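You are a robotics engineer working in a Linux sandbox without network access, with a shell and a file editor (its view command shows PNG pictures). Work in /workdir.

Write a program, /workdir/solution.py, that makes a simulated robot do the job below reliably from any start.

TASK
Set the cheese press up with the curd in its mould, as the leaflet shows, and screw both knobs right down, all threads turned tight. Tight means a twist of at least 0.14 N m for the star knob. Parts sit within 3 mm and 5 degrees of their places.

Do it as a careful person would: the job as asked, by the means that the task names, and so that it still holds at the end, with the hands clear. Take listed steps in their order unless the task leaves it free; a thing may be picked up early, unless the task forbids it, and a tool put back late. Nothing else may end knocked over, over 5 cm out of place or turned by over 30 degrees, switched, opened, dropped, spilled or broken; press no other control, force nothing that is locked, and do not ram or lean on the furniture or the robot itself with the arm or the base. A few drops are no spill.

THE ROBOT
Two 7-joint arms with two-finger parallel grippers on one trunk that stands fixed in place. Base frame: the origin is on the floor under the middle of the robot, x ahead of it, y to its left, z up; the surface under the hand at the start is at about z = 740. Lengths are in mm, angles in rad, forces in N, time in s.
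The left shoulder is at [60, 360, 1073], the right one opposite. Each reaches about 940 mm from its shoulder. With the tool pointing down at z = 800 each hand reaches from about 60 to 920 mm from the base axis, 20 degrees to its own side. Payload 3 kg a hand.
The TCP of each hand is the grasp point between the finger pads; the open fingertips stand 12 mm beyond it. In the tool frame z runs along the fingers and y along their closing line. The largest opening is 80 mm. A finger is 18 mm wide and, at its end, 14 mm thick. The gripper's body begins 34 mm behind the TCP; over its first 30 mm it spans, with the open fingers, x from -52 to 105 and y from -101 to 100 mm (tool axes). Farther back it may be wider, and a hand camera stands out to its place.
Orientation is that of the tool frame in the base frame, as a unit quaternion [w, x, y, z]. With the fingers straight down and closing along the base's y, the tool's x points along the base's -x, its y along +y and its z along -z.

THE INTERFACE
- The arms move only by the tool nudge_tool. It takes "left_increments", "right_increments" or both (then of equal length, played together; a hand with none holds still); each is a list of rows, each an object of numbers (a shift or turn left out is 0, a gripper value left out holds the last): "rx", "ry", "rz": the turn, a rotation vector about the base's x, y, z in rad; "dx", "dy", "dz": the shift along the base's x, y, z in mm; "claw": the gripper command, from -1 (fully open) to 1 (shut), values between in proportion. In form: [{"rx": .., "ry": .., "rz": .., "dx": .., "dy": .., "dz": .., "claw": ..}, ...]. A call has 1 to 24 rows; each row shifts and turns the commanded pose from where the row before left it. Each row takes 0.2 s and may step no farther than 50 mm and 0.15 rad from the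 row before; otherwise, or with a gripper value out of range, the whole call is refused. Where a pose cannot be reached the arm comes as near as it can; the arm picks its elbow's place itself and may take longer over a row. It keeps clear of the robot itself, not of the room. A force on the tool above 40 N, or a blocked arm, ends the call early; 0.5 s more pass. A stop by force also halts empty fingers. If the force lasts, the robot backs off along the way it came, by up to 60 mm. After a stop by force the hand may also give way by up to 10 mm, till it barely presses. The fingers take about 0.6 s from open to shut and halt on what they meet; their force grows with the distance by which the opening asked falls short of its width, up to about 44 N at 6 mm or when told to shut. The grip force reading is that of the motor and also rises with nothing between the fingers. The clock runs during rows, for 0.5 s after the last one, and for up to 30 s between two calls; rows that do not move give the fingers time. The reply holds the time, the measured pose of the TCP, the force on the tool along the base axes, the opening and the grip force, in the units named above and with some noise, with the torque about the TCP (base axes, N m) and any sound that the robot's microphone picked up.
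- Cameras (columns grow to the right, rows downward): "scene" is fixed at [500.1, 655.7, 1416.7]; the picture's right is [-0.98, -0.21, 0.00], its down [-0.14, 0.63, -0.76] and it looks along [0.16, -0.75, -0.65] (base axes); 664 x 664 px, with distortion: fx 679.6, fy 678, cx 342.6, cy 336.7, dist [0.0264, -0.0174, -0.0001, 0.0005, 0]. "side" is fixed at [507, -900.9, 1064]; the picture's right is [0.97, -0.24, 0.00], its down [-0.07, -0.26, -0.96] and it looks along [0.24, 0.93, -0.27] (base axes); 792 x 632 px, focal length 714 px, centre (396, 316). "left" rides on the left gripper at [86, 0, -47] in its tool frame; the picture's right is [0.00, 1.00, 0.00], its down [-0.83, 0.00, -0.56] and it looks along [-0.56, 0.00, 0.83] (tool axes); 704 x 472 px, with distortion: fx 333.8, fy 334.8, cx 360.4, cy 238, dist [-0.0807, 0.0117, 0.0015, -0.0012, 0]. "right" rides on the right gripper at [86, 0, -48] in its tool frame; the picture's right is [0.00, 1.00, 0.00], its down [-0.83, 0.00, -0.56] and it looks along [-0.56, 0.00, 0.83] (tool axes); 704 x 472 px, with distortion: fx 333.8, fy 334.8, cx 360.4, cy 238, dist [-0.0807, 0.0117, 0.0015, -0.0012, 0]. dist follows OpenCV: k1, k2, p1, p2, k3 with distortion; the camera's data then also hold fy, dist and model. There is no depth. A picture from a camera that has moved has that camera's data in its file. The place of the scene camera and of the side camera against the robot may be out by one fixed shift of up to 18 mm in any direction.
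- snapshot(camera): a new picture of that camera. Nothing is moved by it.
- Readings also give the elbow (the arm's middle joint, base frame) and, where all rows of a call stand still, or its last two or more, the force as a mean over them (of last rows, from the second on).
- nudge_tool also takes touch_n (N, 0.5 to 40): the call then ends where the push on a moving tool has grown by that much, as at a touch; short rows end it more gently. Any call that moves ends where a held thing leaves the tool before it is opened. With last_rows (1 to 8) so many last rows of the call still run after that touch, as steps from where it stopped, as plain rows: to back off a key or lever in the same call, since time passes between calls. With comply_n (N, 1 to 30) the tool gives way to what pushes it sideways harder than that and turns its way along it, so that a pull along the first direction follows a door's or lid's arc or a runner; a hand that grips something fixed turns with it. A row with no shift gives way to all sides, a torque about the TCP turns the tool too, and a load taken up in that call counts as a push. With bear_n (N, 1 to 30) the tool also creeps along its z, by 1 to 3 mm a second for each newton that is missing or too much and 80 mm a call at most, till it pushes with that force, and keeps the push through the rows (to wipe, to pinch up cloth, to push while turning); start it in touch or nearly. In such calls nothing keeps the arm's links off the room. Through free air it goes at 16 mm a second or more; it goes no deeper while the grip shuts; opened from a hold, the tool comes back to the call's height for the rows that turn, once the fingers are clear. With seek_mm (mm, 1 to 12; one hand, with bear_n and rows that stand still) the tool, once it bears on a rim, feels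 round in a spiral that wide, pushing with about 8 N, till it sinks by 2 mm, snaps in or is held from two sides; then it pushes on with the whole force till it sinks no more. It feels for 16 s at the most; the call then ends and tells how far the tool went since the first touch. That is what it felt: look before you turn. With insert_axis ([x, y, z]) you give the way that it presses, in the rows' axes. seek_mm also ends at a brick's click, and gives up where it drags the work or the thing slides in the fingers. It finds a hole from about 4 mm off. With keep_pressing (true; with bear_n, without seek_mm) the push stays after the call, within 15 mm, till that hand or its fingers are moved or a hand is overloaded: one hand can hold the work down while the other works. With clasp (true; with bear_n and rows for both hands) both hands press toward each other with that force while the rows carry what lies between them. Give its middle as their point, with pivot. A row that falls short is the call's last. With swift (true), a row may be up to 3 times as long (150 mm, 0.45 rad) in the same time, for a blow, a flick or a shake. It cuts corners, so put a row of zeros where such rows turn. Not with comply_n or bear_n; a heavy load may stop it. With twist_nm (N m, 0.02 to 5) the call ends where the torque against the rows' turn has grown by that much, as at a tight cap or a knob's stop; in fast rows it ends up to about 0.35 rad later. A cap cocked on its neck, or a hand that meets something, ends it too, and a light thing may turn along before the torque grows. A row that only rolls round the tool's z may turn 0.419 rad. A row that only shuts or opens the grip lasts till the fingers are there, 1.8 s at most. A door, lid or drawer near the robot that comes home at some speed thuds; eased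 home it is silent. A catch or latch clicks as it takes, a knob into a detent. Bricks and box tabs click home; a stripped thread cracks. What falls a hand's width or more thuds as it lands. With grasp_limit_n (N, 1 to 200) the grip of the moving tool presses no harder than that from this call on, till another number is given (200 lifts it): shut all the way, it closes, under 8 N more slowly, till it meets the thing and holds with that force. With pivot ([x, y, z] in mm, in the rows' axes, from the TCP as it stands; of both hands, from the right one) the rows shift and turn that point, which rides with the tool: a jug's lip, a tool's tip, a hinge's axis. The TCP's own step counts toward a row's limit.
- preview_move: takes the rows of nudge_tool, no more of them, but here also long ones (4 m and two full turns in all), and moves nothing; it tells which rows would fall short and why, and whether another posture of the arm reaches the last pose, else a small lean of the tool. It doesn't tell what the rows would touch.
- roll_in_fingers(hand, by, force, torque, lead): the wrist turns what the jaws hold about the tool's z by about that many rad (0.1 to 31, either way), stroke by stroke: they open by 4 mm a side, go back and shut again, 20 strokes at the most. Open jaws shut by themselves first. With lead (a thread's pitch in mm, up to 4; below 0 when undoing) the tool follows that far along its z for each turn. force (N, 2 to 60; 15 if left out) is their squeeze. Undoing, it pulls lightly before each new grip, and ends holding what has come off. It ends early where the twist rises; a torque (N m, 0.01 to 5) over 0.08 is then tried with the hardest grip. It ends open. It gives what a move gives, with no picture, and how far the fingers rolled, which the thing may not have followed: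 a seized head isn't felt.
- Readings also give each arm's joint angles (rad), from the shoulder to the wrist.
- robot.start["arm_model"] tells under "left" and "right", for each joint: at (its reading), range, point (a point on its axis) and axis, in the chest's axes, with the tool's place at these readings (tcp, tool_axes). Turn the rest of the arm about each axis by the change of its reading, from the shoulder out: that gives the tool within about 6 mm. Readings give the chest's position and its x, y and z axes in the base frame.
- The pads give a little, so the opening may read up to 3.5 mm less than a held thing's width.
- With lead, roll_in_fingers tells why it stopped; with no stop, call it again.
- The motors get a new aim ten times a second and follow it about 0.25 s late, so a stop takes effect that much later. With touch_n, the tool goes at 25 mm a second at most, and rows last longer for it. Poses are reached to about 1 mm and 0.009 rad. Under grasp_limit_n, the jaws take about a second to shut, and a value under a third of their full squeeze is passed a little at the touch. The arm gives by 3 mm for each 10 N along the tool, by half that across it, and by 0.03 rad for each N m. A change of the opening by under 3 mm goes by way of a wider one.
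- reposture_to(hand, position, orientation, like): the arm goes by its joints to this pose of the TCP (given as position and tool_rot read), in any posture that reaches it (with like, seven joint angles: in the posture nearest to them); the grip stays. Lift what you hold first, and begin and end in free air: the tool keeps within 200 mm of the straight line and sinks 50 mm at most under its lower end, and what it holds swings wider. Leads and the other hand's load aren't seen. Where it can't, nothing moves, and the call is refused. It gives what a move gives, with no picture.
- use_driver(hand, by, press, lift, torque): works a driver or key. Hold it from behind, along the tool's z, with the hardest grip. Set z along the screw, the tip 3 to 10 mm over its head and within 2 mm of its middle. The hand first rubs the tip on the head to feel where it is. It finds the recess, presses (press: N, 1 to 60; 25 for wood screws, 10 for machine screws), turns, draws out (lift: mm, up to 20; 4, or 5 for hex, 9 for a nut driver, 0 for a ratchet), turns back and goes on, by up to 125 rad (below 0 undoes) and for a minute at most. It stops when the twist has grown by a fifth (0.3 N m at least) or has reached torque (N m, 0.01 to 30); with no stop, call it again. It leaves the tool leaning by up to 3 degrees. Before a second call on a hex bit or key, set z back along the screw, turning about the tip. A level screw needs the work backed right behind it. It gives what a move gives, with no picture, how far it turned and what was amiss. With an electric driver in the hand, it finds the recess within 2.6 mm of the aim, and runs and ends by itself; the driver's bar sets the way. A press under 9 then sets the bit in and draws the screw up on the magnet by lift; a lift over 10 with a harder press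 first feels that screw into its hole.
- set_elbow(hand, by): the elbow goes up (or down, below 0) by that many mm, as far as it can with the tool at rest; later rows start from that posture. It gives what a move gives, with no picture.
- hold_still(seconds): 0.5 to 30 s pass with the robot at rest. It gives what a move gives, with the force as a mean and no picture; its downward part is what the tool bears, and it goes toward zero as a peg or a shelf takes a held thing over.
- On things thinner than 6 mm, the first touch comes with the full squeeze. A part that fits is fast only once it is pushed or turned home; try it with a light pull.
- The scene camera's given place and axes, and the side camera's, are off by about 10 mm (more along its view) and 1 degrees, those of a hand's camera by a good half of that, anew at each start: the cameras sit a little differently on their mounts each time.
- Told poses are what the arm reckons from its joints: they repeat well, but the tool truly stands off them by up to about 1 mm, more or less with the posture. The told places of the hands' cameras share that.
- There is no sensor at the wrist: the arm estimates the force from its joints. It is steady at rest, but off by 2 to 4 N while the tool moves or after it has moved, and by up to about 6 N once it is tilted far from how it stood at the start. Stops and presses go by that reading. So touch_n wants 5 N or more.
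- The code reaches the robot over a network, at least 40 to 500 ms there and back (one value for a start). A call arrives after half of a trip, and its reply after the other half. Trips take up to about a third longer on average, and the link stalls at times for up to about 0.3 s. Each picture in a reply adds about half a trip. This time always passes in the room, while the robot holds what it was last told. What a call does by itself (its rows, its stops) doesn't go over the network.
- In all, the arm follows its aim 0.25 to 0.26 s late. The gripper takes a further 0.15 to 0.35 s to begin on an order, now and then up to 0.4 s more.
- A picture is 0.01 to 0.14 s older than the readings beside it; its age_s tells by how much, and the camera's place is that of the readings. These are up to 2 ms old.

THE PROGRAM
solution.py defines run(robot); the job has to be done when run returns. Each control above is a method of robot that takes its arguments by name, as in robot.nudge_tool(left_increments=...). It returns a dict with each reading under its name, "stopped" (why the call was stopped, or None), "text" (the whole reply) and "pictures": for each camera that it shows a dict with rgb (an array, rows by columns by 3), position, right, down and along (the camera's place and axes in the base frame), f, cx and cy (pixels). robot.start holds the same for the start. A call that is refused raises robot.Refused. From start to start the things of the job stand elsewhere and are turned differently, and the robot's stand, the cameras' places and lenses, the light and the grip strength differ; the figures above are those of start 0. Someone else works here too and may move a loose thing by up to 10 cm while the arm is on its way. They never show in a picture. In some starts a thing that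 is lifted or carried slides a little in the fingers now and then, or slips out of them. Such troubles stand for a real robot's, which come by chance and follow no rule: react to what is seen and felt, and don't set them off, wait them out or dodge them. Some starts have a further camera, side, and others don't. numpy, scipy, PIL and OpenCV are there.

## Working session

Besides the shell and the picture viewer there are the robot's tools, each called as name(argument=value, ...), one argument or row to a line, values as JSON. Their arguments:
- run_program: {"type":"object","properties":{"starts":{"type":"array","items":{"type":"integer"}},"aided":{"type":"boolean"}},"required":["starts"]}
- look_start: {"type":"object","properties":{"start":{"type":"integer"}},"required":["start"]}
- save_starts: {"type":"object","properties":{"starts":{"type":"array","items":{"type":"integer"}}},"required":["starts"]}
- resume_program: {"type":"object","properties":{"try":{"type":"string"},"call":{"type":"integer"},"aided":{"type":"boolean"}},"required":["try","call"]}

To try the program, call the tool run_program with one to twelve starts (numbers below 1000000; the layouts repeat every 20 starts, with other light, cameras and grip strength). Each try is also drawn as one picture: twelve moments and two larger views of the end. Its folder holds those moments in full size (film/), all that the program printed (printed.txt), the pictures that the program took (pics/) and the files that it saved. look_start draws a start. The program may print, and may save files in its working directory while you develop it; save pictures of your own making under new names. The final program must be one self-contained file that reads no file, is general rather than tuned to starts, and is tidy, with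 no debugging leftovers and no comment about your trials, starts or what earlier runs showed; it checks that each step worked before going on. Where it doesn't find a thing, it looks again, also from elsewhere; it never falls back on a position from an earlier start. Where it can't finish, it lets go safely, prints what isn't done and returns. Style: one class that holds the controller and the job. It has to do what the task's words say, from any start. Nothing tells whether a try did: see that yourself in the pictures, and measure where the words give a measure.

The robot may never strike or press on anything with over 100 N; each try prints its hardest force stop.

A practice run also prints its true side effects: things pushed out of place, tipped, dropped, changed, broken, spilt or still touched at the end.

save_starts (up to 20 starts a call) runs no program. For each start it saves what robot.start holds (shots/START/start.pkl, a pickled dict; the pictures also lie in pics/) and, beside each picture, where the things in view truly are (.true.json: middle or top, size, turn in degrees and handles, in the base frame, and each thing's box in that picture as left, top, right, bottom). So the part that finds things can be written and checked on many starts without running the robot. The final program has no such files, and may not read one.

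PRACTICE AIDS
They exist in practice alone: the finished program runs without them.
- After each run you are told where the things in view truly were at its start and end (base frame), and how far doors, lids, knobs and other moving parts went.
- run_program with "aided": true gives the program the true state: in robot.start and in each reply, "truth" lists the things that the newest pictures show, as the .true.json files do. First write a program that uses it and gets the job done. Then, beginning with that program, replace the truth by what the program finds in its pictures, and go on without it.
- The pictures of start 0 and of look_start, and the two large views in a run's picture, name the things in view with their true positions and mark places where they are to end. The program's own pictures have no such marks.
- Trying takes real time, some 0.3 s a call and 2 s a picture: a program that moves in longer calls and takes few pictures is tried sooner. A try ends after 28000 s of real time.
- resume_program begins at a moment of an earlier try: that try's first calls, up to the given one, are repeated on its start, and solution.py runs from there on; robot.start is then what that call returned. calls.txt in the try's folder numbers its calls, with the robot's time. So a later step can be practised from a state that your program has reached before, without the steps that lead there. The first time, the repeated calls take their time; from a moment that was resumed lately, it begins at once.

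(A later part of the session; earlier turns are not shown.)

```bash
cd /workdir && cat build.sh && ./build.sh && wc -l src/*.py solution.py
```

```text
#!/bin/bash
# build.sh [final | extra files...]
cd /workdir
if [ "$1" = final ]; then cat src/[a-y]_*.py > solution.py; else cat src/[a-z]_*.py "$@" > solution.py; fi
python3 -c "import ast;ast.parse(open('solution.py').read())" && wc -l solution.py
2185 solution.py
    76 src/a_geom.py
   163 src/b_models.py
   217 src/c_vision.py
   398 src/d_detect.py
   595 src/e_plan.py
   599 src/f_job.py
   137 src/z_debug.py
  2185 solution.py
  4370 total
```

```bash
cd /workdir && export OMP_NUM_THREADS=1 && time timeout 550 python3 tmp/sim.py 0 11 2>&1 | tail -40
```

```text
0 OK 11s tra:L6@770,260 mou:L6@730,220
11 OK 14s spr:R4@670,-420 tra:L9@610,-20 mou:L7@670,-120 cur:L7@570,60
real	0m26.985s
user	0m25.337s
sys	0m1.103s
```

```bash
cd /workdir && cat src/f_job.py
```

```text
# ---------------------------------------------------------------- the controller and the job

# Each part, with the rod that it goes on, in the leaflet's order.
STEPS = [("tray", 0), ("mould", 0), ("curd", 0), ("follower", 0), ("pusher", 0), ("oak bar", 0),
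         *[("spring", x) for x in RODS], ("red bar", 0), *[("collar", x) for x in RODS], *[("knob", x) for x in RODS]]
# Where the left hand's camera stands to look over the table, its heading and its lean; the right one's are mirrored.
LOOKOUTS = [((590, 10, 1090), 0.35, 0.3), ((600, 230, 1090), -0.6, 0.3), ((730, 300, 1040), 0.0, 0.12),
            ((600, 460, 1090), 0.0, 0.3)]
OTHER_LOOKOUTS = [(0, 0, 0), (45, 70, 0), (-45, -50, -20)]
PARKING = (490, 540, 1040)
LEGS_PER_STEP = 30
AWKWARD = 24
# The grip on a knob and the twist at which a stroke ends: while running it down, and while tightening it.
# The firm grip only slips over the lobes at well above the twist that counts as tight.
RUNNING, FIRM = Record(grip=20, twist=0.22), Record(grip=30, twist=1.0)


def rows_through(poses, step, swing=0.14):
    """The rows that lead through these poses, none longer than step or turning more than swing."""
    rows = []
    for start, end in zip(poses, poses[1:]):
        change = difference(start, end)
        count = math.ceil(max(np.linalg.norm(change[:3]) / step, np.linalg.norm(change[3:]) / swing, 0.1))
        rows += [dict(zip(("dx", "dy", "dz", "rx", "ry", "rz"), map(float, change / count)))] * count
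    return rows


class CheesePress:
    """Drives the two arms and does the job, leg by leg. A leg that goes wrong raises RuntimeError,
    and the next one is chosen from how things then stand."""

    def __init__(self, robot):
        self.robot, self.reading = robot, robot.start
        self.mounts, self.table_colours = {}, {}
        self.things, self.fitted, self.tightened, self.snags = [], [], [], []
        self.base = self.bare = self.held = self.busy = None
        self.lookouts, self.legs = itertools.cycle(OTHER_LOOKOUTS), collections.Counter()

    # ---- moving

    def tool(self, hand):
        w, *vector = self.reading[hand + "_tool_rot"]
        pose = shift(*self.reading[hand + "_position"])
        pose[:3, :3] = Rotation.from_quat([*vector, w]).as_matrix()
        return pose

    def width(self, hand):
        return self.reading[hand + "_grip_width"]

    def at(self, hand, goal):
        miss = difference(self.tool(hand), goal)
        return np.linalg.norm(miss[:3]) < 5 and np.linalg.norm(miss[3:]) < 0.04

    def play(self, hand, rows, **options):
        """Plays the rows and tells whether they ran to their end."""
        for first in range(0, len(rows), 24):
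            self.reading = self.robot.nudge_tool(**{hand + "_increments": rows[first:first + 24]}, **options)
            if self.reading["stopped"]:
                return False
        return True

    def move(self, hand, *poses, step=30.0):
        if not self.play(hand, rows_through([self.tool(hand), *poses], step)):
            raise RuntimeError(f"the {hand} arm was stopped: {self.reading['stopped']}")

    def feel(self, hand, *poses, step=5.0, force=8.0):
        """Moves slowly, stops at a touch, and tells whether the way was free."""
        return self.play(hand, rows_through([self.tool(hand), *poses], step, 0.05), touch_n=force)

    def creep(self, hand, *poses):
        if not (self.feel(hand, *poses, step=10.0) and self.at(hand, poses[-1])):
            self.snags.append(poses[-1])
            raise RuntimeError(f"the {hand} hand did not get through: {self.reading['stopped'] or 'it fell short'}")

    def descend(self, hand, goal):
        """Lines up over the goal and comes straight down to it."""
        self.creep(hand, *straight_up(hand, goal, max(0, (self.tool(hand) - goal)[2, 3]))[::-1])

    def rise(self, hand, height):
        self.move(hand, *straight_up(hand, self.tool(hand), height)[1:], step=8)

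    def open_to(self, hand, opening):
        self.play(hand, [{"claw": float(np.clip(1 - opening / 40, -1, 1))}])

    def shut(self, hand, force):
        self.play(hand, [{"claw": 1.0}], grasp_limit_n=force)
        if force < 8:  # So light a grip builds up slowly.
            self.reading = self.robot.hold_still(seconds=3)

    def straighten(self, hand, goal, leeway):
        """Brings the arm back to the posture that the plans count on, if it has strayed from it."""
        angles = joint_angles(hand, goal)
        if abs(self.reading[hand + "_joint angles"][6] - angles[6]) > leeway or not self.at(hand, goal):
            *vector, w = Rotation.from_matrix(goal[:3, :3]).as_quat().tolist()
            with contextlib.suppress(self.robot.Refused):
                self.reading = self.robot.reposture_to(hand=hand, position=goal[:3, 3].tolist(),
                                                       orientation=[w, *vector], like=angles)
        if not self.at(hand, goal):
            self.snags.append(goal)
            raise RuntimeError(f"the {hand} arm fell short")

    def others(self, *parts):
        return [thing for thing in self.things if not any(thing is part for part in parts)]

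    def scene(self, *without):
        """The scene in which to carry a plan out: with a little more slack than it was made with."""
        return relief(self.others(*without), self.snags, 2.5)

    def travel(self, hand, goal, high=False):
        """Goes clear of everything to a pose straight over the goal, with the other arm out of the way.
        It keeps over the height of the loose parts or, if high, of the rods, wherever they may be."""
        if self.busy not in (None, hand):
            self.park(self.busy)
        self.busy, part, load = hand, None, None
        if self.held and self.held.hand == hand:
            part, skin = self.held.part, SHAPES[self.held.part.kind].skin
            load = carry(self.held.grip, skin[::len(skin) // 400 + 1])
        loose = [SHAPES[thing.kind].height for thing in self.others(part, *self.fitted) if thing.kind in PARTS]
        floor = TABLE + 28 + max([ROD_TOP if high else 30, *loose])
        tools = route(self.scene(part), hand, self.tool(hand), goal, self.width(hand), load, floor)
        self.move(hand, *straight_up(hand, self.tool(hand), (tools[0] - self.tool(hand))[2, 3])[1:])
        self.straighten(hand, self.tool(hand), 0.5)
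        self.move(hand, *tools[2:-1:2], tools[-1])
        self.straighten(hand, tools[-1], 0.15)

    def park(self, hand):
        self.travel(hand, shift(*PARKING * np.array([1, SIDES[hand], 1])) @ DOWN, high=True)
        self.busy = None

    # ---- looking

    def look(self, hand):
        """A view; if the hand holds a part that shows in it, also a new measure of how that sits in the fingers."""
        self.reading = self.robot.hold_still(seconds=0.5)
        held = self.held if self.held and self.held.hand == hand else None
        picture = self.robot.snapshot(camera=hand)["pictures"][hand]
        view = make_view(hand, picture, self.reading[hand + "_position"], self.width(hand) + bool(held))
        if hand in self.mounts:
            view.camera, view.table = view.tool @ self.mounts[hand], self.table_colours[hand]
        if held:
            grip, share = fit_held(view, held.part.kind, held.grip)
            if share > 0.35:
                held.grip, view.load = grip, [Record(kind=held.part.kind, pose=view.tool @ grip)]
        return view

    def sweep_table(self, hand, offset):
        """Pictures of that hand's half of the table."""
        views, side = [], SIDES[hand]
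        for place, yaw, lean in LOOKOUTS:
            axes = turn(side * yaw * Z) @ turn(lean * Y) @ DOWN
            self.travel(hand, shift(*np.add(place, offset) * (1, side, 1)) @ axes @ shift(*-CAMERA_MOUNT[:3, 3]), True)
            if not self.held and self.width(hand) < 75:
                self.open_to(hand, 80)
            views.append(self.look(hand))
        return views

    def survey(self):
        """Finds every thing, and how the cameras sit on the hands."""
        views, things, offset = [], [], next(self.lookouts)
        self.park("right")
        for hand in SIDES:
            own = self.sweep_table(hand, offset)
            mount = mount_from_pads(own)
            for view in own:
                view.camera = view.tool @ mount
            self.mounts[hand], self.table_colours[hand] = mount, table_colour(own)
            for view in own:
                view.table = self.table_colours[hand]
            views += own
        for kind in (*GROUNDS, "leaflet", *PARTS):
            things += detect(kind, views, PARTS.get(kind, 1), things)
        if not any(thing.kind == "base" and sure(thing) for thing in things):
            raise RuntimeError("the base is nowhere to be seen")
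        self.things, self.base = things, things[0]
        face_pins(self.base, views)
        self.mounts = adjust(views, self.mounts, [t for t in things if t.kind != "leaflet" and t.share > 0.5])
        for view in views:
            view.camera = view.tool @ self.mounts[view.hand]
        self.bare = bare_ground(views, things)

    def close_up(self, part):
        """Pictures of a part from nearby, from two sides."""
        hand, views = "left" if part.pose[1, 3] > 0 else "right", []
        x, y, _ = part.pose[:3, 3] - SHOULDERS[hand]
        for yaw in (-0.7, 0.7):
            self.travel(hand, shift(*part.pose[:2, 3], TABLE + 120) @ turn((math.atan2(y, x) + yaw) * Z) @ DOWN)
            views.append(self.look(hand))
        return views

    def search(self, kind, others):
        """Looks over the table for a thing of that kind, apart from the others; first with the hand that is out.
        A part must also show from nearby. Gives None if there is none."""
        views, found, offset = [], [], next(self.lookouts)
        for hand, least, most in zip(sorted(SIDES, key=lambda hand: hand != self.busy), (0.52, 0.33), (2, 4)):
            views += self.sweep_table(hand, offset)
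            for guess in [thing for thing in detect_anyhow(kind, views, others) if thing.share > least][:most]:
                found += filter(sure, [confirm(guess, self.close_up(guess), others) if kind in PARTS else guess])
                if found and found[-1].share > 0.55:
                    return found[-1]
        return max(found, key=lambda thing: thing.share, default=None)

    def find(self, kind, x):
        """Looks for a missing part: over the table and, failing that, on its seat."""
        if part := self.search(kind, self.things):
            self.things.append(part)
            return
        part = Record(kind=kind, pose=self.seat(kind, x))
        ways = {hand: seatings(self.scene(), hand, kind, part.pose) for hand in SIDES}
        hand = min(SIDES, key=lambda hand: ways[hand].costs.min())
        self.travel(hand, ways[hand].tools[ways[hand].costs.argmin()])
        self.things.append(part)
        self.fitted.append(part)
        self.check_seated(hand, x, HANDLING[kind].seat)

    def forget(self, part):
        """Gives up the place of a part that is not there, so that it is looked for anew."""
        self.things = self.others(part)
        self.fitted = [thing for thing in self.fitted if thing is not part]
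        raise RuntimeError(f"the {part.kind} is not where it was")

    def support(self, kind):
        return next(thing for thing in (self.base, *self.fitted) if thing.kind == HANDLING[kind].support)

    def seat(self, kind, x):
        """The pose of a part at home in the press."""
        support = self.support(kind)
        under = HANDLING[support.kind].seat if support is not self.base else 0
        return shift(*carry(support.pose, (x, 0, HANDLING[kind].seat - under))) @ turn(heading(self.base.pose) * Z)

    def shift_press(self, pose):
        """Takes a new pose for the base, and carries the fitted parts along."""
        change = shift(*pose[:3, 3]) @ turn(heading(pose) * Z) @ inverse(self.base.pose)
        for thing in (self.base, *self.fitted):
            thing.pose = change @ thing.pose

    def sight_base(self, views):
        """Measures where the base stands. If it is not near its place, it is looked for, and the leg ends."""
        if not in_sight(views, self.base, self.fitted):
            return
        pose, share = fit_standing(views, "base", self.base.pose, self.fitted, [1.5, 1.5, 0.7, 0.001, 0.001, 0.01])
        if share < 0.55:
            wider = fit_standing(views, "base", pose, self.fitted, [6, 6, 0.7, 0.001, 0.001, 0.08], 30, 0.7)
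            pose, share = wider if wider[1] > share + 0.08 else (pose, share)
        if share < 0.35:
            if found := self.search("base", []):
                self.shift_press(found.pose @ turn(math.pi * (found.pose[:3, 0] @ self.base.pose[:3, 0] < 0) * Z))
            raise RuntimeError("the base was not where it had been")
        self.shift_press(pose)

    def sight_seat(self, views, kind, x):
        """Measures where the press stands, and then the very thing that the part goes into or over."""
        support, before = self.support(kind), self.base.pose
        self.sight_base(views)
        if HANDLING[kind].entry == ROD_TOP:
            starts = [pose for pose in (self.base.pose, before) if np.linalg.norm((pose - self.base.pose)[:3, 3]) < 2.5]
            fits = [fit_rod_tops(views, pose, [x] if x else RODS) for pose in starts]
            self.shift_press(max(fits, key=lambda entry: entry[1])[0])
        elif support is not self.base:
            support.pose = fit_standing(views, support.kind, support.pose, [self.base, *self.fitted[:-2]],
                                        [1, 1, 0.5, 0.001, 0.001, 0.01 * (support.kind == "tray")], 1)[0]

    # ---- taking parts

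    def holding(self):
        width, squash = self.width(self.held.hand), 14 if self.held.part.kind == "curd" else 5.5
        return width > 0.4 and -squash < width - self.held.width < 3.5

    def approach(self, part, plan):
        """Comes down over a part and looks at it twice on the way.
        Gives the planned tool pose, set right by those looks, or None if the part lies too differently."""
        hand, planned, views = plan.hand, part.pose, []
        self.travel(hand, raised(plan.tool, 75))
        self.open_to(hand, plan.opening)
        for height in (75, 42):
            self.descend(hand, raised(part.pose @ inverse(planned) @ plan.tool, height))
            views.append(self.look(hand))
            found = settle(part.kind, part.pose, views, self.others(part))
            if found.share < 0.42 or fit_standing(views[-1:], part.kind, found.pose, [self.base], np.zeros(6), 1)[1] < 0.3:
                self.forget(part)
            part.pose = found.pose
            if np.abs(difference(planned, part.pose) / (5, 5, 4, 0.1, 0.1, 0.3)).max() > 1:
                return None
        return part.pose @ inverse(planned) @ plan.tool

    def take(self, part, plan):
        hand, tool = plan.hand, self.approach(part, plan)
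        if tool is None:
            return
< truncated lines 291-309 >
....creep(hand, raised(tool, 10))
        self.feel(hand, raised(tool, -6), step=2.0, force=6.0)
        self.play(hand, rows_through([change @ tool for change in plan.path], 4.5), bear_n=8, insert_axis=[0, 0, -1])
        there = shift(*(self.tool(hand) - tool)[:2, 3]) @ part.pose
        part.pose = resting(part.kind, way_of(part.kind, there), there, self.things, (0, 0))
        self.rise(hand, 40)

    def tow(self, plan):
        """Lifts one end of the press a little by its rod, and draws it along."""
        hand, grip = plan.hand, inverse(self.base.pose) @ plan.tool
        self.travel(hand, raised(plan.tool, 40))
        self.open_to(hand, plan.opening)
        self.descend(hand, raised(plan.tool, 40))
        self.sight_seat([self.look(hand)], "knob", plan.x)
        tool = self.base.pose @ grip
        self.descend(hand, tool)
        self.shut(hand, 200)
        lifted = shift(*carry(turn(heading(self.base.pose) * Z), (-math.copysign(5, plan.x), 0, 10))) @ tool
        if self.width(hand) > 4:
            self.play(hand, rows_through([tool, *[change @ lifted for change in plan.path], plan.path[-1] @ tool], 5.5))
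        made = min(plan.path, key=lambda change: np.linalg.norm((change @ tool - self.tool(hand))[:2, 3]))
        self.shift_press(made @ self.base.pose)
        self.open_to(hand, plan.opening)
        self.rise(hand, 45)
        self.sight_base([self.look(hand)])

    def make_room(self, part, x):
        """Draws a flat part into reach, or the press to a handier place. Tells whether there was a way to."""
        others, press = self.others(part), [self.base, *self.fitted]
        if part.kind in PRESS_POINTS and (plan := plan_drag(part, others, self.bare, self.snags)):
            self.drag(part, plan)
        elif plan := plan_tow(press, RODS[len(self.tightened):], part, self.seat(part.kind, x),
                              self.others(part, *press), self.bare, self.snags):
            self.tow(plan)
        return plan is not None

    def reach_for(self, part, x, plan, cost):
        """Takes a part by this plan or, where the cost is high, does something that lowers it."""
        if cost > AWKWARD and self.make_room(part, x):
            return
        loose = [thing for thing in self.others(part, *self.fitted) if thing.kind in PARTS]
        if np.isfinite(cost):
            self.take(part, plan)
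        elif plan := plan_clearing(loose, [self.base.pose, part.pose], self.things, self.bare, self.snags):
            self.take(plan.part, plan)
        else:
            self.forget(part)

    def fetch(self, kind, x):
        """Takes a part of that kind, or does what is needed before it can be taken."""
        seat = self.seat(kind, x)
        part = min((thing for thing in self.others(*self.fitted) if thing.kind == kind), default=None,
                   key=lambda thing: np.linalg.norm((thing.pose - seat)[:2, 3]))
        if part is None:
            self.find(kind, x)
            return
        if way_of(kind, part.pose).tip:
            plan = plan_righting(part, self.others(part), self.bare, self.snags)
        else:
            plan = plan_move(part, seat, self.others(part), self.bare, self.snags)
        costs = [plan_strokes(relief(self.things), self.base.pose @ shift(rod, 0, KNOB_DOWN)).cost
                 for rod in RODS[len(self.tightened):] if kind == "knob"]
        self.reach_for(part, x, plan, max([plan.cost, *costs]))

    def stranded(self):
        """A small part that will be out of reach behind the press once the oak bar is on; None if there is none."""
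        fixed = [thing for thing in self.things if thing.kind not in PARTS]
        fixed.append(Record(kind="oak bar", pose=self.seat("oak bar", 0)))
        return next((part for part in self.things if PARTS.get(part.kind) == 2 and pick_cost(part, fixed, ()) == math.inf), None)

    def gather(self, part):
        plan = plan_clearing([part], [self.base.pose, part.pose], self.things, self.bare, self.snags)
        self.reach_for(part, RODS[0], plan, plan.cost if plan else math.inf)

    # ---- leaving parts

    def let_go(self, gap):
        held, self.held = self.held, None
        held.part.pose = self.tool(held.hand) @ held.grip
        self.open_to(held.hand, held.width + gap)

    def put_aside(self):
        """Sets the held part down: on the spot chosen for it, or else on the handiest free one."""
        held, hand, part = self.held, self.held.hand, self.held.part
        scene, spots = self.scene(part), [held.spot]
        if held.spot is None:
            spots = free_spots(scene, part.kind, self.others(part), self.bare)
            spots = sorted(spots, key=lambda spot: np.linalg.norm((spot - self.tool(hand))[:2, 3]))[:300:3]
        held.spot = None
        ways = [set_downs(scene, hand, part.kind, spot, held.stance @ inverse(held.grip)[None], held.width) for spot in spots]
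        way = min(ways, key=lambda way: way.costs[0], default=None)
        if way is None or not np.isfinite(way.costs[0]):
            raise RuntimeError(f"there is no place to put the {part.kind}")
        spot = way.tools[0] @ held.grip
        self.travel(hand, raised(way.tools[0], 30))
        self.descend(hand, raised(way.tools[0], 22))
        self.look(hand)
        self.feel(hand, raised(spot @ inverse(held.grip), way.rises[0] + 0.5), step=3.0, force=6.0)
        self.let_go(12)
        if held.stance[2, 2] < 0.999:  # It tips over by itself, and is looked for anew.
            self.things = self.others(part)
            self.reading = self.robot.hold_still(seconds=1)
        self.rise(hand, 35)

    def insert(self, x, way):
        """Brings the held part over its place, lines it up by sight and lowers it home."""
        held, hand, kind, views = self.held, self.held.hand, self.held.part.kind, []
        how, spin = HANDLING[kind], inverse(self.seat(kind, x)) @ way.tools[0] @ held.grip
        top = max(how.entry, how.seat + way.rises[0])

        def over(height, aside=(0, 0)):
            tool = raised(self.seat(kind, x) @ spin @ inverse(held.grip), height - how.seat)
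            return nudged(tool, np.r_[aside @ unit(tool[:3, :2].T * (1, 1, 0)), 0, 0, 0])

        def over_now():
            return how.seat + (self.tool(hand) - over(how.seat))[2, 3]

        def sight():
            views.append(self.look(hand))
            if not views[-1].load:
                raise RuntimeError(f"the {kind} does not show in the fingers")
            self.sight_seat(views[-3:], kind, x)

        for aside in ((20, 55), (20, -55)) if kind.endswith("bar") else [(0, 0)]:
            self.travel(hand, over(top + 35, aside))
            sight()
        for height in (top + 45, top + 9) if over_now() > top + 70 else [top + 9]:
            self.descend(hand, over(height))
            sight()
        for aside in (0, 0, 1.5, -1.5, 3, -3):
            needed = rises(self.scene(held.part), hand, over(how.seat)[None], how.width + 7)[1, 0]
            goal = how.seat + np.clip(needed, 0.3 if kind in ("tray", "mould", "knob") else 1.2, way.rises[0] + 3)
            self.creep(hand, over(top + 4, (aside, 0)))
            if self.feel(hand, over(max(goal, how.entry - 8), (aside, 0)), step=2.0, force=6.0) and goal < how.entry - 8:
                self.feel(hand, over(goal), step=4.0, force=12.0)
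            if over_now() < min(goal + 3, how.entry - 3):
                return
            self.rise(hand, top + 8 - over_now())
            views.clear()
            sight()
        raise RuntimeError(f"the {kind} does not go in")

    def check_seated(self, hand, x, home):
        """Backs off and looks whether the newest part rests on its seat, at that height over the base's underside."""
        *around, part = self.base, *self.fitted
        kind, views, how = part.kind, [], HANDLING[part.kind]
        leeway = 8 if kind in ("curd", "spring") else 3.5  # These show poorly; the part on top of them tells more.
        spread = np.array([1, 1, 1.5, 0.01, 0.01, 0 if kind in ROUND else 0.15 if kind == "knob" else 0.02])
        part.pose = shift(*self.seat(kind, x)[:2, 3], self.base.pose[2, 3] + home) @ turn(heading(part.pose) * Z)
        for _ in range(2):
            self.rise(hand, 35)
            views.append(self.look(hand))
            self.sight_base(views)
            pose, share = fit_standing(views, kind, part.pose, around, spread)
            for height in steps(0, how.entry - home, 5) if share < 0.62 else ():
                other = fit_standing(views, kind, raised(part.pose, height), around, spread * (2, 2, 2, 6, 6, 2), 6)
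                pose, share = other if other[1] > share + 0.08 else (pose, share)
            miss = difference(part.pose, pose)
            if share > 0.4 and np.abs(miss[:5] / (leeway, leeway, leeway, 0.08, 0.08)).max() < 1:
                part.pose = pose if leeway < 5 else part.pose
                return
        if share < 0.4:
            self.forget(part)
        self.fitted.pop().pose = pose
        raise RuntimeError(f"the {kind} is not down on its seat")

    def place(self, kind, x):
        """Fits the held part, or puts it aside to be taken anew."""
        held, hand, part, seat = self.held, self.held.hand, self.held.part, self.seat(kind, x)
        self.reading, held.tries = self.robot.hold_still(seconds=0.5), held.tries + 1
        if self.holding():
            due = part.kind == kind and held.spot is None and held.tries < 3
            way = due and seatings(self.scene(part), hand, kind, seat, inverse(held.grip)[None])
            if not (due and np.isfinite(way.costs[0])):
                self.put_aside()
                return
            self.insert(x, way)
        else:
            self.snags.append(held.taken)
        self.let_go(7)
        if part.kind != kind or np.linalg.norm((part.pose - self.seat(kind, x))[:2, 3]) > 15:
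            self.forget(part)
        self.fitted.append(part)
        self.check_seated(hand, x, HANDLING[kind].seat)

    def sight_knob(self, view, knob):
        """Measures how a knob stands on its rod. Gives how far it is turned back from what was thought,
        or None if it does not show there."""
        pose, share = fit_standing([view], "knob", knob.pose, [self.base], [1, 1, 0.4, 0.002, 0.002, 0.15])
        if share < 0.4:
            return None
        lag, knob.pose = wrap(heading(pose) - heading(knob.pose)), shift(*pose[:3, 3]) @ turn(heading(pose) * Z)
        return lag

    def stroke(self, hand, knob, angle, manner):
        """Grips a knob, turns it down by that angle or until it resists, and lets go.
        Gives how far the hand went and whether it was resisted."""
        start, axis = self.tool(hand), shift(*knob.pose[:3, 3])
        self.shut(hand, manner.grip)
        tools = [axis @ shift(z=-part * (PITCH / (2 * math.pi) + 0.7 / angle)) @ turn(-part * Z) @ inverse(axis) @ start
                 for part in steps(0, angle, 0.14)]
        gripped = self.width(hand) > 30
        resisted = gripped and not self.play(hand, rows_through(tools, 20, 0.149), twist_nm=manner.twist)
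        turned, gripped = -heading(self.tool(hand) @ inverse(start)), self.width(hand) > 30
        self.open_to(hand, 48)
        if not gripped:
            raise RuntimeError("the fingers lost the knob")
        knob.pose = raised(knob.pose, -PITCH * turned / (2 * math.pi)) @ turn(-turned * Z)
        return turned, resisted

    def screw_down(self, knob, x):
        """Turns a knob down its rod, stroke by stroke. The twist that the arm feels is rough, so each sign of
        resistance is followed by a short, firm stroke: the knob is tight once it is seen to stay behind in that."""
        plan = plan_strokes(self.scene(knob), self.base.pose @ shift(x, 0, KNOB_DOWN))
        if not np.isfinite(plan.cost):
            raise RuntimeError("there is no way to turn the knob")
        hand, manner, resisted = plan.hand, RUNNING, False

        def hold(angle):
            return shift(*knob.pose[:3, 3]) @ turn(angle * Z) @ plan.grip

        def on_lobes(highest):
            return highest - (highest - heading(knob.pose)) % LOBE

        self.travel(hand, raised(hold(on_lobes(plan.high + 0.1)), 40))
        self.open_to(hand, 48)
        self.descend(hand, raised(hold(on_lobes(plan.high + 0.1)), 35))
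        view = self.look(hand)
        self.sight_base([view])
        if self.sight_knob(view, knob) is None:
            self.forget(knob)
        angle = on_lobes(plan.high + 0.1)
        self.descend(hand, hold(angle))
        for _ in range(int(12 * 2 * math.pi / (plan.high - plan.low))):
            lag = self.sight_knob(self.look(hand), knob)
            if lag is None:
                raise RuntimeError("the knob does not show between the fingers")
            if manner is FIRM and lag > 0.15 and not resisted:
                self.check_seated(hand, x, KNOB_DOWN)
                self.tightened.append(knob)
                return
            manner = FIRM if resisted or abs(lag) > 0.06 else RUNNING
            angle = on_lobes(angle + LOBE / 2)
            if np.abs(difference(self.tool(hand), hold(angle)) / (1, 1, 1, 0.02, 0.02, 0.06)).max() > 1:
                self.move(hand, hold(angle))
            turned, resisted = self.stroke(hand, knob, 0.4 if manner is FIRM else max(angle - plan.low, 0.8), manner)
            way_back = steps(angle - turned, on_lobes(plan.high + 0.1), 0.14)
            self.move(hand, *map(hold, way_back[1:]))
            angle = way_back[-1]
        raise RuntimeError("the knob does not get tight")

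    # ---- the job

    def next_leg(self):
        if self.base is None:
            self.survey()
        elif sum(part.kind == "knob" for part in self.fitted) > len(self.tightened):
            self.screw_down(self.fitted[-1], RODS[len(self.tightened)])
        elif self.held:
            self.place(*STEPS[len(self.fitted)])
        elif not self.fitted and self.legs[0, 0] < LEGS_PER_STEP / 2 and (part := self.stranded()):
            self.gather(part)
        else:
            self.fetch(*STEPS[len(self.fitted)])

    def clear_away(self):
        if self.held and self.holding():
            self.put_aside()
        self.held = None
        if self.busy:
            self.park(self.busy)

    def attempt(self, leg):
        try:
            leg()
        except (RuntimeError, self.robot.Refused) as trouble:
            print("Setback:", trouble)

    def run(self):
        while len(self.tightened) < len(RODS) and max(self.legs.values(), default=0) < LEGS_PER_STEP:
            self.legs[len(self.fitted), len(self.tightened)] += 1
            self.attempt(self.next_leg)
        for _ in range(3):
            self.attempt(self.clear_away)
        undone = [f"fit the {kind}" for kind, _ in STEPS[len(self.fitted):]]
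        undone += ["screw a knob down"] * (len(RODS) - len(self.tightened))
        print("Not done: " + ", ".join(undone) if undone else "The press is set up and both knobs are tight.")


def run(robot):
    CheesePress(robot).run()
```

run_program(
  starts=[91,83,80,108],
)

```text
start 91: the program ran to its end; ended at 1830 s after 922 calls; force stops 0; side effects: none; picture: runs/021_start91/film.png
truly, at the start (base frame, mm): cheese press base middle [785.0, -83.0, 843.0], turned 97.0 degrees; whey tray middle [906.0, 281.0, 754.0], turned 74.0 degrees; cheese mould middle [843.0, 117.0, 780.0], turned 24.0 degrees; fresh curd middle [675.0, 277.0, 772.0], turned -90.0 degrees; cheese follower middle [608.0, 156.0, 759.0], turned 144.0 degrees; pusher block middle [618.0, -177.0, 757.0], turned 144.0 degrees; oak pressure bar middle [670.0, -526.0, 749.0], turned -3.0 degrees; red cross bar middle [785.0, -365.0, 754.0], turned -90.0 degrees; press spring middle [859.0, -227.0, 755.0], turned -160.0 degrees; brass collar middle [820.0, -492.0, 744.0], turned 117.0 degrees; press spring middle [672.0, -232.0, 755.0], turned 114.0 degrees; brass collar middle [926.0, -346.0, 744.0], turned 85.0 degrees; star knob middle [566.0, -289.0, 749.0], turned -70.0 degrees; star knob middle [643.0, -374.0, 757.0], turned 145.0 degrees; press spring board middle [750.0, -365.0, 750.0], turned -90.0 degrees; cheese mould board middle [750.0, 195.0, 744.0], turned -90.0 degrees
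truly, at the end (base frame, mm): cheese press base middle [785.0, -82.0, 843.0], turned 98.0 degrees; whey tray middle [795.0, -81.0, 773.0], turned 97.0 degrees; cheese mould middle [785.0, -82.0, 800.0], turned -68.0 degrees; fresh curd middle [785.0, -81.0, 792.0], turned -67.0 degrees; cheese follower middle [785.0, -82.0, 830.0], turned 42.0 degrees; pusher block middle [784.0, -82.0, 841.0], turned -99.0 degrees; oak pressure bar middle [784.0, -83.0, 868.0], turned -82.0 degrees; red cross bar middle [785.0, -83.0, 913.0], turned 98.0 degrees; press spring middle [773.0, -3.0, 892.0], turned -127.0 degrees; brass collar middle [774.0, -3.0, 923.0], turned -175.0 degrees; press spring middle [796.0, -161.0, 892.0], turned 52.0 degrees; brass collar middle [796.0, -162.0, 923.0], turned -177.0 degrees; star knob middle [774.0, -3.0, 939.0], turned 108.0 degrees; star knob middle [796.0, -162.0, 939.0], turned 167.0 degrees; orange t-shirt middle [670.0, 461.0, 751.0], its own corners (two of the hem, then the upper outer ends) [[790.0, 485.0, 753.0], [788.0, 420.0, 749.0], [702.0, 391.0, 749.0], [703.0, 534.0, 751.0]], the middle of its top edge [795.0, 464.0, 748.0], 27% lying open; press spring board middle [750.0, -366.0, 750.0], turned -90.0 degrees
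Setback: the tray is not where it was
The press is set up and both knobs are tight.

start 83: the program ran to its end; ended at 1537 s after 880 calls; force stops 0; side effects: none; picture: runs/021_start83/film.png
truly, at the start (base frame, mm): cheese press base middle [771.0, -96.0, 843.0], turned -89.0 degrees; whey tray middle [898.0, 259.0, 755.0], turned 102.0 degrees; cheese mould middle [766.0, 143.0, 780.0], turned -9.0 degrees; fresh curd middle [568.0, 303.0, 764.0], turned 74.0 degrees; cheese follower middle [587.0, 16.0, 754.0], turned -153.0 degrees; pusher block middle [604.0, 160.0, 762.0], turned -50.0 degrees; oak pressure bar middle [919.0, -434.0, 755.0], turned -147.0 degrees; red cross bar middle [785.0, -367.0, 754.0], turned -90.0 degrees; press spring middle [557.0, -328.0, 755.0], turned 67.0 degrees; brass collar middle [564.0, -281.0, 744.0], turned 110.0 degrees; press spring middle [553.0, -110.0, 755.0], turned 147.0 degrees; brass collar middle [696.0, -521.0, 744.0], turned -107.0 degrees; star knob middle [601.0, -215.0, 749.0], turned -147.0 degrees; star knob middle [635.0, -386.0, 757.0], turned -36.0 degrees; cheese mould board middle [746.0, 206.0, 744.0], turned -92.0 degrees; press spring board middle [750.0, -367.0, 750.0], turned -90.0 degrees
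truly, at the end (base frame, mm): cheese press base middle [771.0, -96.0, 843.0], turned -88.0 degrees; whey tray middle [759.0, -96.0, 773.0], turned -88.0 degrees; cheese mould middle [771.0, -95.0, 800.0], turned -48.0 degrees; fresh curd middle [771.0, -93.0, 792.0], turned 76.0 degrees; cheese follower middle [772.0, -95.0, 830.0], turned -141.0 degrees; pusher block middle [773.0, -96.0, 841.0], turned -116.0 degrees; oak pressure bar middle [770.0, -96.0, 868.0], turned -88.0 degrees; red cross bar middle [770.0, -97.0, 913.0], turned 92.0 degrees; press spring middle [772.0, -177.0, 892.0], turned 139.0 degrees; brass collar middle [768.0, -16.0, 923.0], turned -97.0 degrees; press spring middle [768.0, -16.0, 892.0], turned -140.0 degrees; brass collar middle [773.0, -176.0, 923.0], turned -45.0 degrees; star knob middle [768.0, -16.0, 939.0], turned 21.0 degrees; star knob middle [773.0, -176.0, 939.0], turned -19.0 degrees; orange t-shirt middle [671.0, 461.0, 751.0], its own corners (two of the hem, then the upper outer ends) [[790.0, 485.0, 753.0], [788.0, 419.0, 749.0], [702.0, 391.0, 749.0], [703.0, 534.0, 751.0]], the middle of its top edge [796.0, 464.0, 748.0], 27% lying open; press spring board middle [750.0, -367.0, 750.0], turned -90.0 degrees
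Setback: the knob does not go in
The press is set up and both knobs are tight.

start 80: the program ran to its end; ended at 1439 s after 851 calls; force stops 0; side effects: none; picture: runs/021_start80/film.png
truly, at the start (base frame, mm): cheese press base middle [603.0, -19.0, 843.0], turned 90.0 degrees; whey tray middle [799.0, 290.0, 757.0], turned -92.0 degrees; cheese mould middle [858.0, 148.0, 780.0], turned 25.0 degrees; fresh curd middle [676.0, 321.0, 772.0], turned -92.0 degrees; cheese follower middle [568.0, 177.0, 754.0], turned -90.0 degrees; pusher block middle [797.0, 57.0, 757.0], turned -50.0 degrees; oak pressure bar middle [922.0, -325.0, 755.0], turned -175.0 degrees; red cross bar middle [785.0, -315.0, 754.0], turned -90.0 degrees; press spring middle [836.0, -440.0, 755.0], turned -116.0 degrees; brass collar middle [672.0, -203.0, 752.0], turned -93.0 degrees; press spring middle [565.0, -230.0, 755.0], turned 175.0 degrees; brass collar middle [718.0, -263.0, 752.0], turned 156.0 degrees; star knob middle [570.0, -176.0, 749.0], turned -163.0 degrees; star knob middle [611.0, -274.0, 750.0], turned 174.0 degrees; cheese mould board middle [749.0, 237.0, 744.0], turned -92.0 degrees; press spring board middle [750.0, -315.0, 750.0], turned -90.0 degrees
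truly, at the end (base frame, mm): cheese press base middle [603.0, -18.0, 843.0], turned 90.0 degrees; whey tray middle [613.0, -18.0, 773.0], turned 90.0 degrees; cheese mould middle [603.0, -18.0, 800.0], turned 145.0 degrees; fresh curd middle [603.0, -18.0, 792.0], turned -142.0 degrees; cheese follower middle [602.0, -18.0, 830.0], turned -120.0 degrees; pusher block middle [602.0, -18.0, 841.0], turned -30.0 degrees; oak pressure bar middle [603.0, -19.0, 868.0], turned 90.0 degrees; red cross bar middle [603.0, -19.0, 913.0], turned -90.0 degrees; press spring middle [603.0, 62.0, 892.0], turned 123.0 degrees; brass collar middle [603.0, -99.0, 923.0], turned 176.0 degrees; press spring middle [603.0, -98.0, 892.0], turned -146.0 degrees; brass collar middle [603.0, 61.0, 923.0], turned 146.0 degrees; star knob middle [603.0, -98.0, 939.0], turned -60.0 degrees; star knob middle [603.0, 62.0, 939.0], turned 130.0 degrees; orange t-shirt middle [671.0, 511.0, 751.0], its own corners (two of the hem, then the upper outer ends) [[790.0, 535.0, 753.0], [788.0, 469.0, 749.0], [702.0, 441.0, 749.0], [703.0, 584.0, 751.0]], the middle of its top edge [796.0, 514.0, 748.0], 27% lying open
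The press is set up and both knobs are tight.

start 108: the program ran to its end; ended at 1385 s after 780 calls; force stops 0; side effects: none; picture: runs/021_start108/film.png
truly, at the start (base frame, mm): cheese press base middle [718.0, 5.0, 843.0], turned 92.0 degrees; whey tray middle [579.0, 237.0, 753.0], turned -110.0 degrees; cheese mould middle [720.0, 178.0, 780.0], turned -133.0 degrees; fresh curd middle [675.0, 377.0, 772.0], turned -90.0 degrees; cheese follower middle [817.0, 206.0, 762.0], turned -38.0 degrees; pusher block middle [603.0, 390.0, 757.0], turned 78.0 degrees; oak pressure bar middle [890.0, -316.0, 756.0], turned 129.0 degrees; red cross bar middle [773.0, -262.0, 754.0], turned -92.0 degrees; press spring middle [865.0, -92.0, 755.0], turned 111.0 degrees; brass collar middle [651.0, -252.0, 752.0], turned 29.0 degrees; press spring middle [552.0, -280.0, 755.0], turned 58.0 degrees; brass collar middle [694.0, -419.0, 744.0], turned 129.0 degrees; star knob middle [572.0, -204.0, 749.0], turned 116.0 degrees; star knob middle [626.0, -319.0, 757.0], turned 11.0 degrees; press spring board middle [750.0, -265.0, 750.0], turned -90.0 degrees; cheese mould board middle [750.0, 295.0, 744.0], turned -90.0 degrees
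truly, at the end (base frame, mm): cheese press base middle [614.0, 3.0, 843.0], turned 42.0 degrees; whey tray middle [621.0, -6.0, 773.0], turned 42.0 degrees; cheese mould middle [613.0, 2.0, 800.0], turned -131.0 degrees; fresh curd middle [613.0, 2.0, 792.0], turned -88.0 degrees; cheese follower middle [613.0, 2.0, 830.0], turned 109.0 degrees; pusher block middle [612.0, 1.0, 841.0], turned 79.0 degrees; oak pressure bar middle [614.0, 3.0, 868.0], turned -138.0 degrees; red cross bar middle [614.0, 3.0, 913.0], turned -138.0 degrees; press spring middle [674.0, 56.0, 892.0], turned -111.0 degrees; brass collar middle [554.0, -50.0, 923.0], turned 50.0 degrees; press spring middle [555.0, -50.0, 892.0], turned 110.0 degrees; brass collar middle [673.0, 56.0, 923.0], turned -148.0 degrees; star knob middle [554.0, -50.0, 939.0], turned 122.0 degrees; star knob middle [674.0, 56.0, 939.0], turned 64.0 degrees; orange t-shirt middle [670.0, 561.0, 751.0], its own corners (two of the hem, then the upper outer ends) [[790.0, 585.0, 753.0], [788.0, 520.0, 749.0], [702.0, 491.0, 749.0], [703.0, 634.0, 751.0]], the middle of its top edge [795.0, 564.0, 748.0], 27% lying open
Setback: the spring is not where it was
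The press is set up and both knobs are tight.
```

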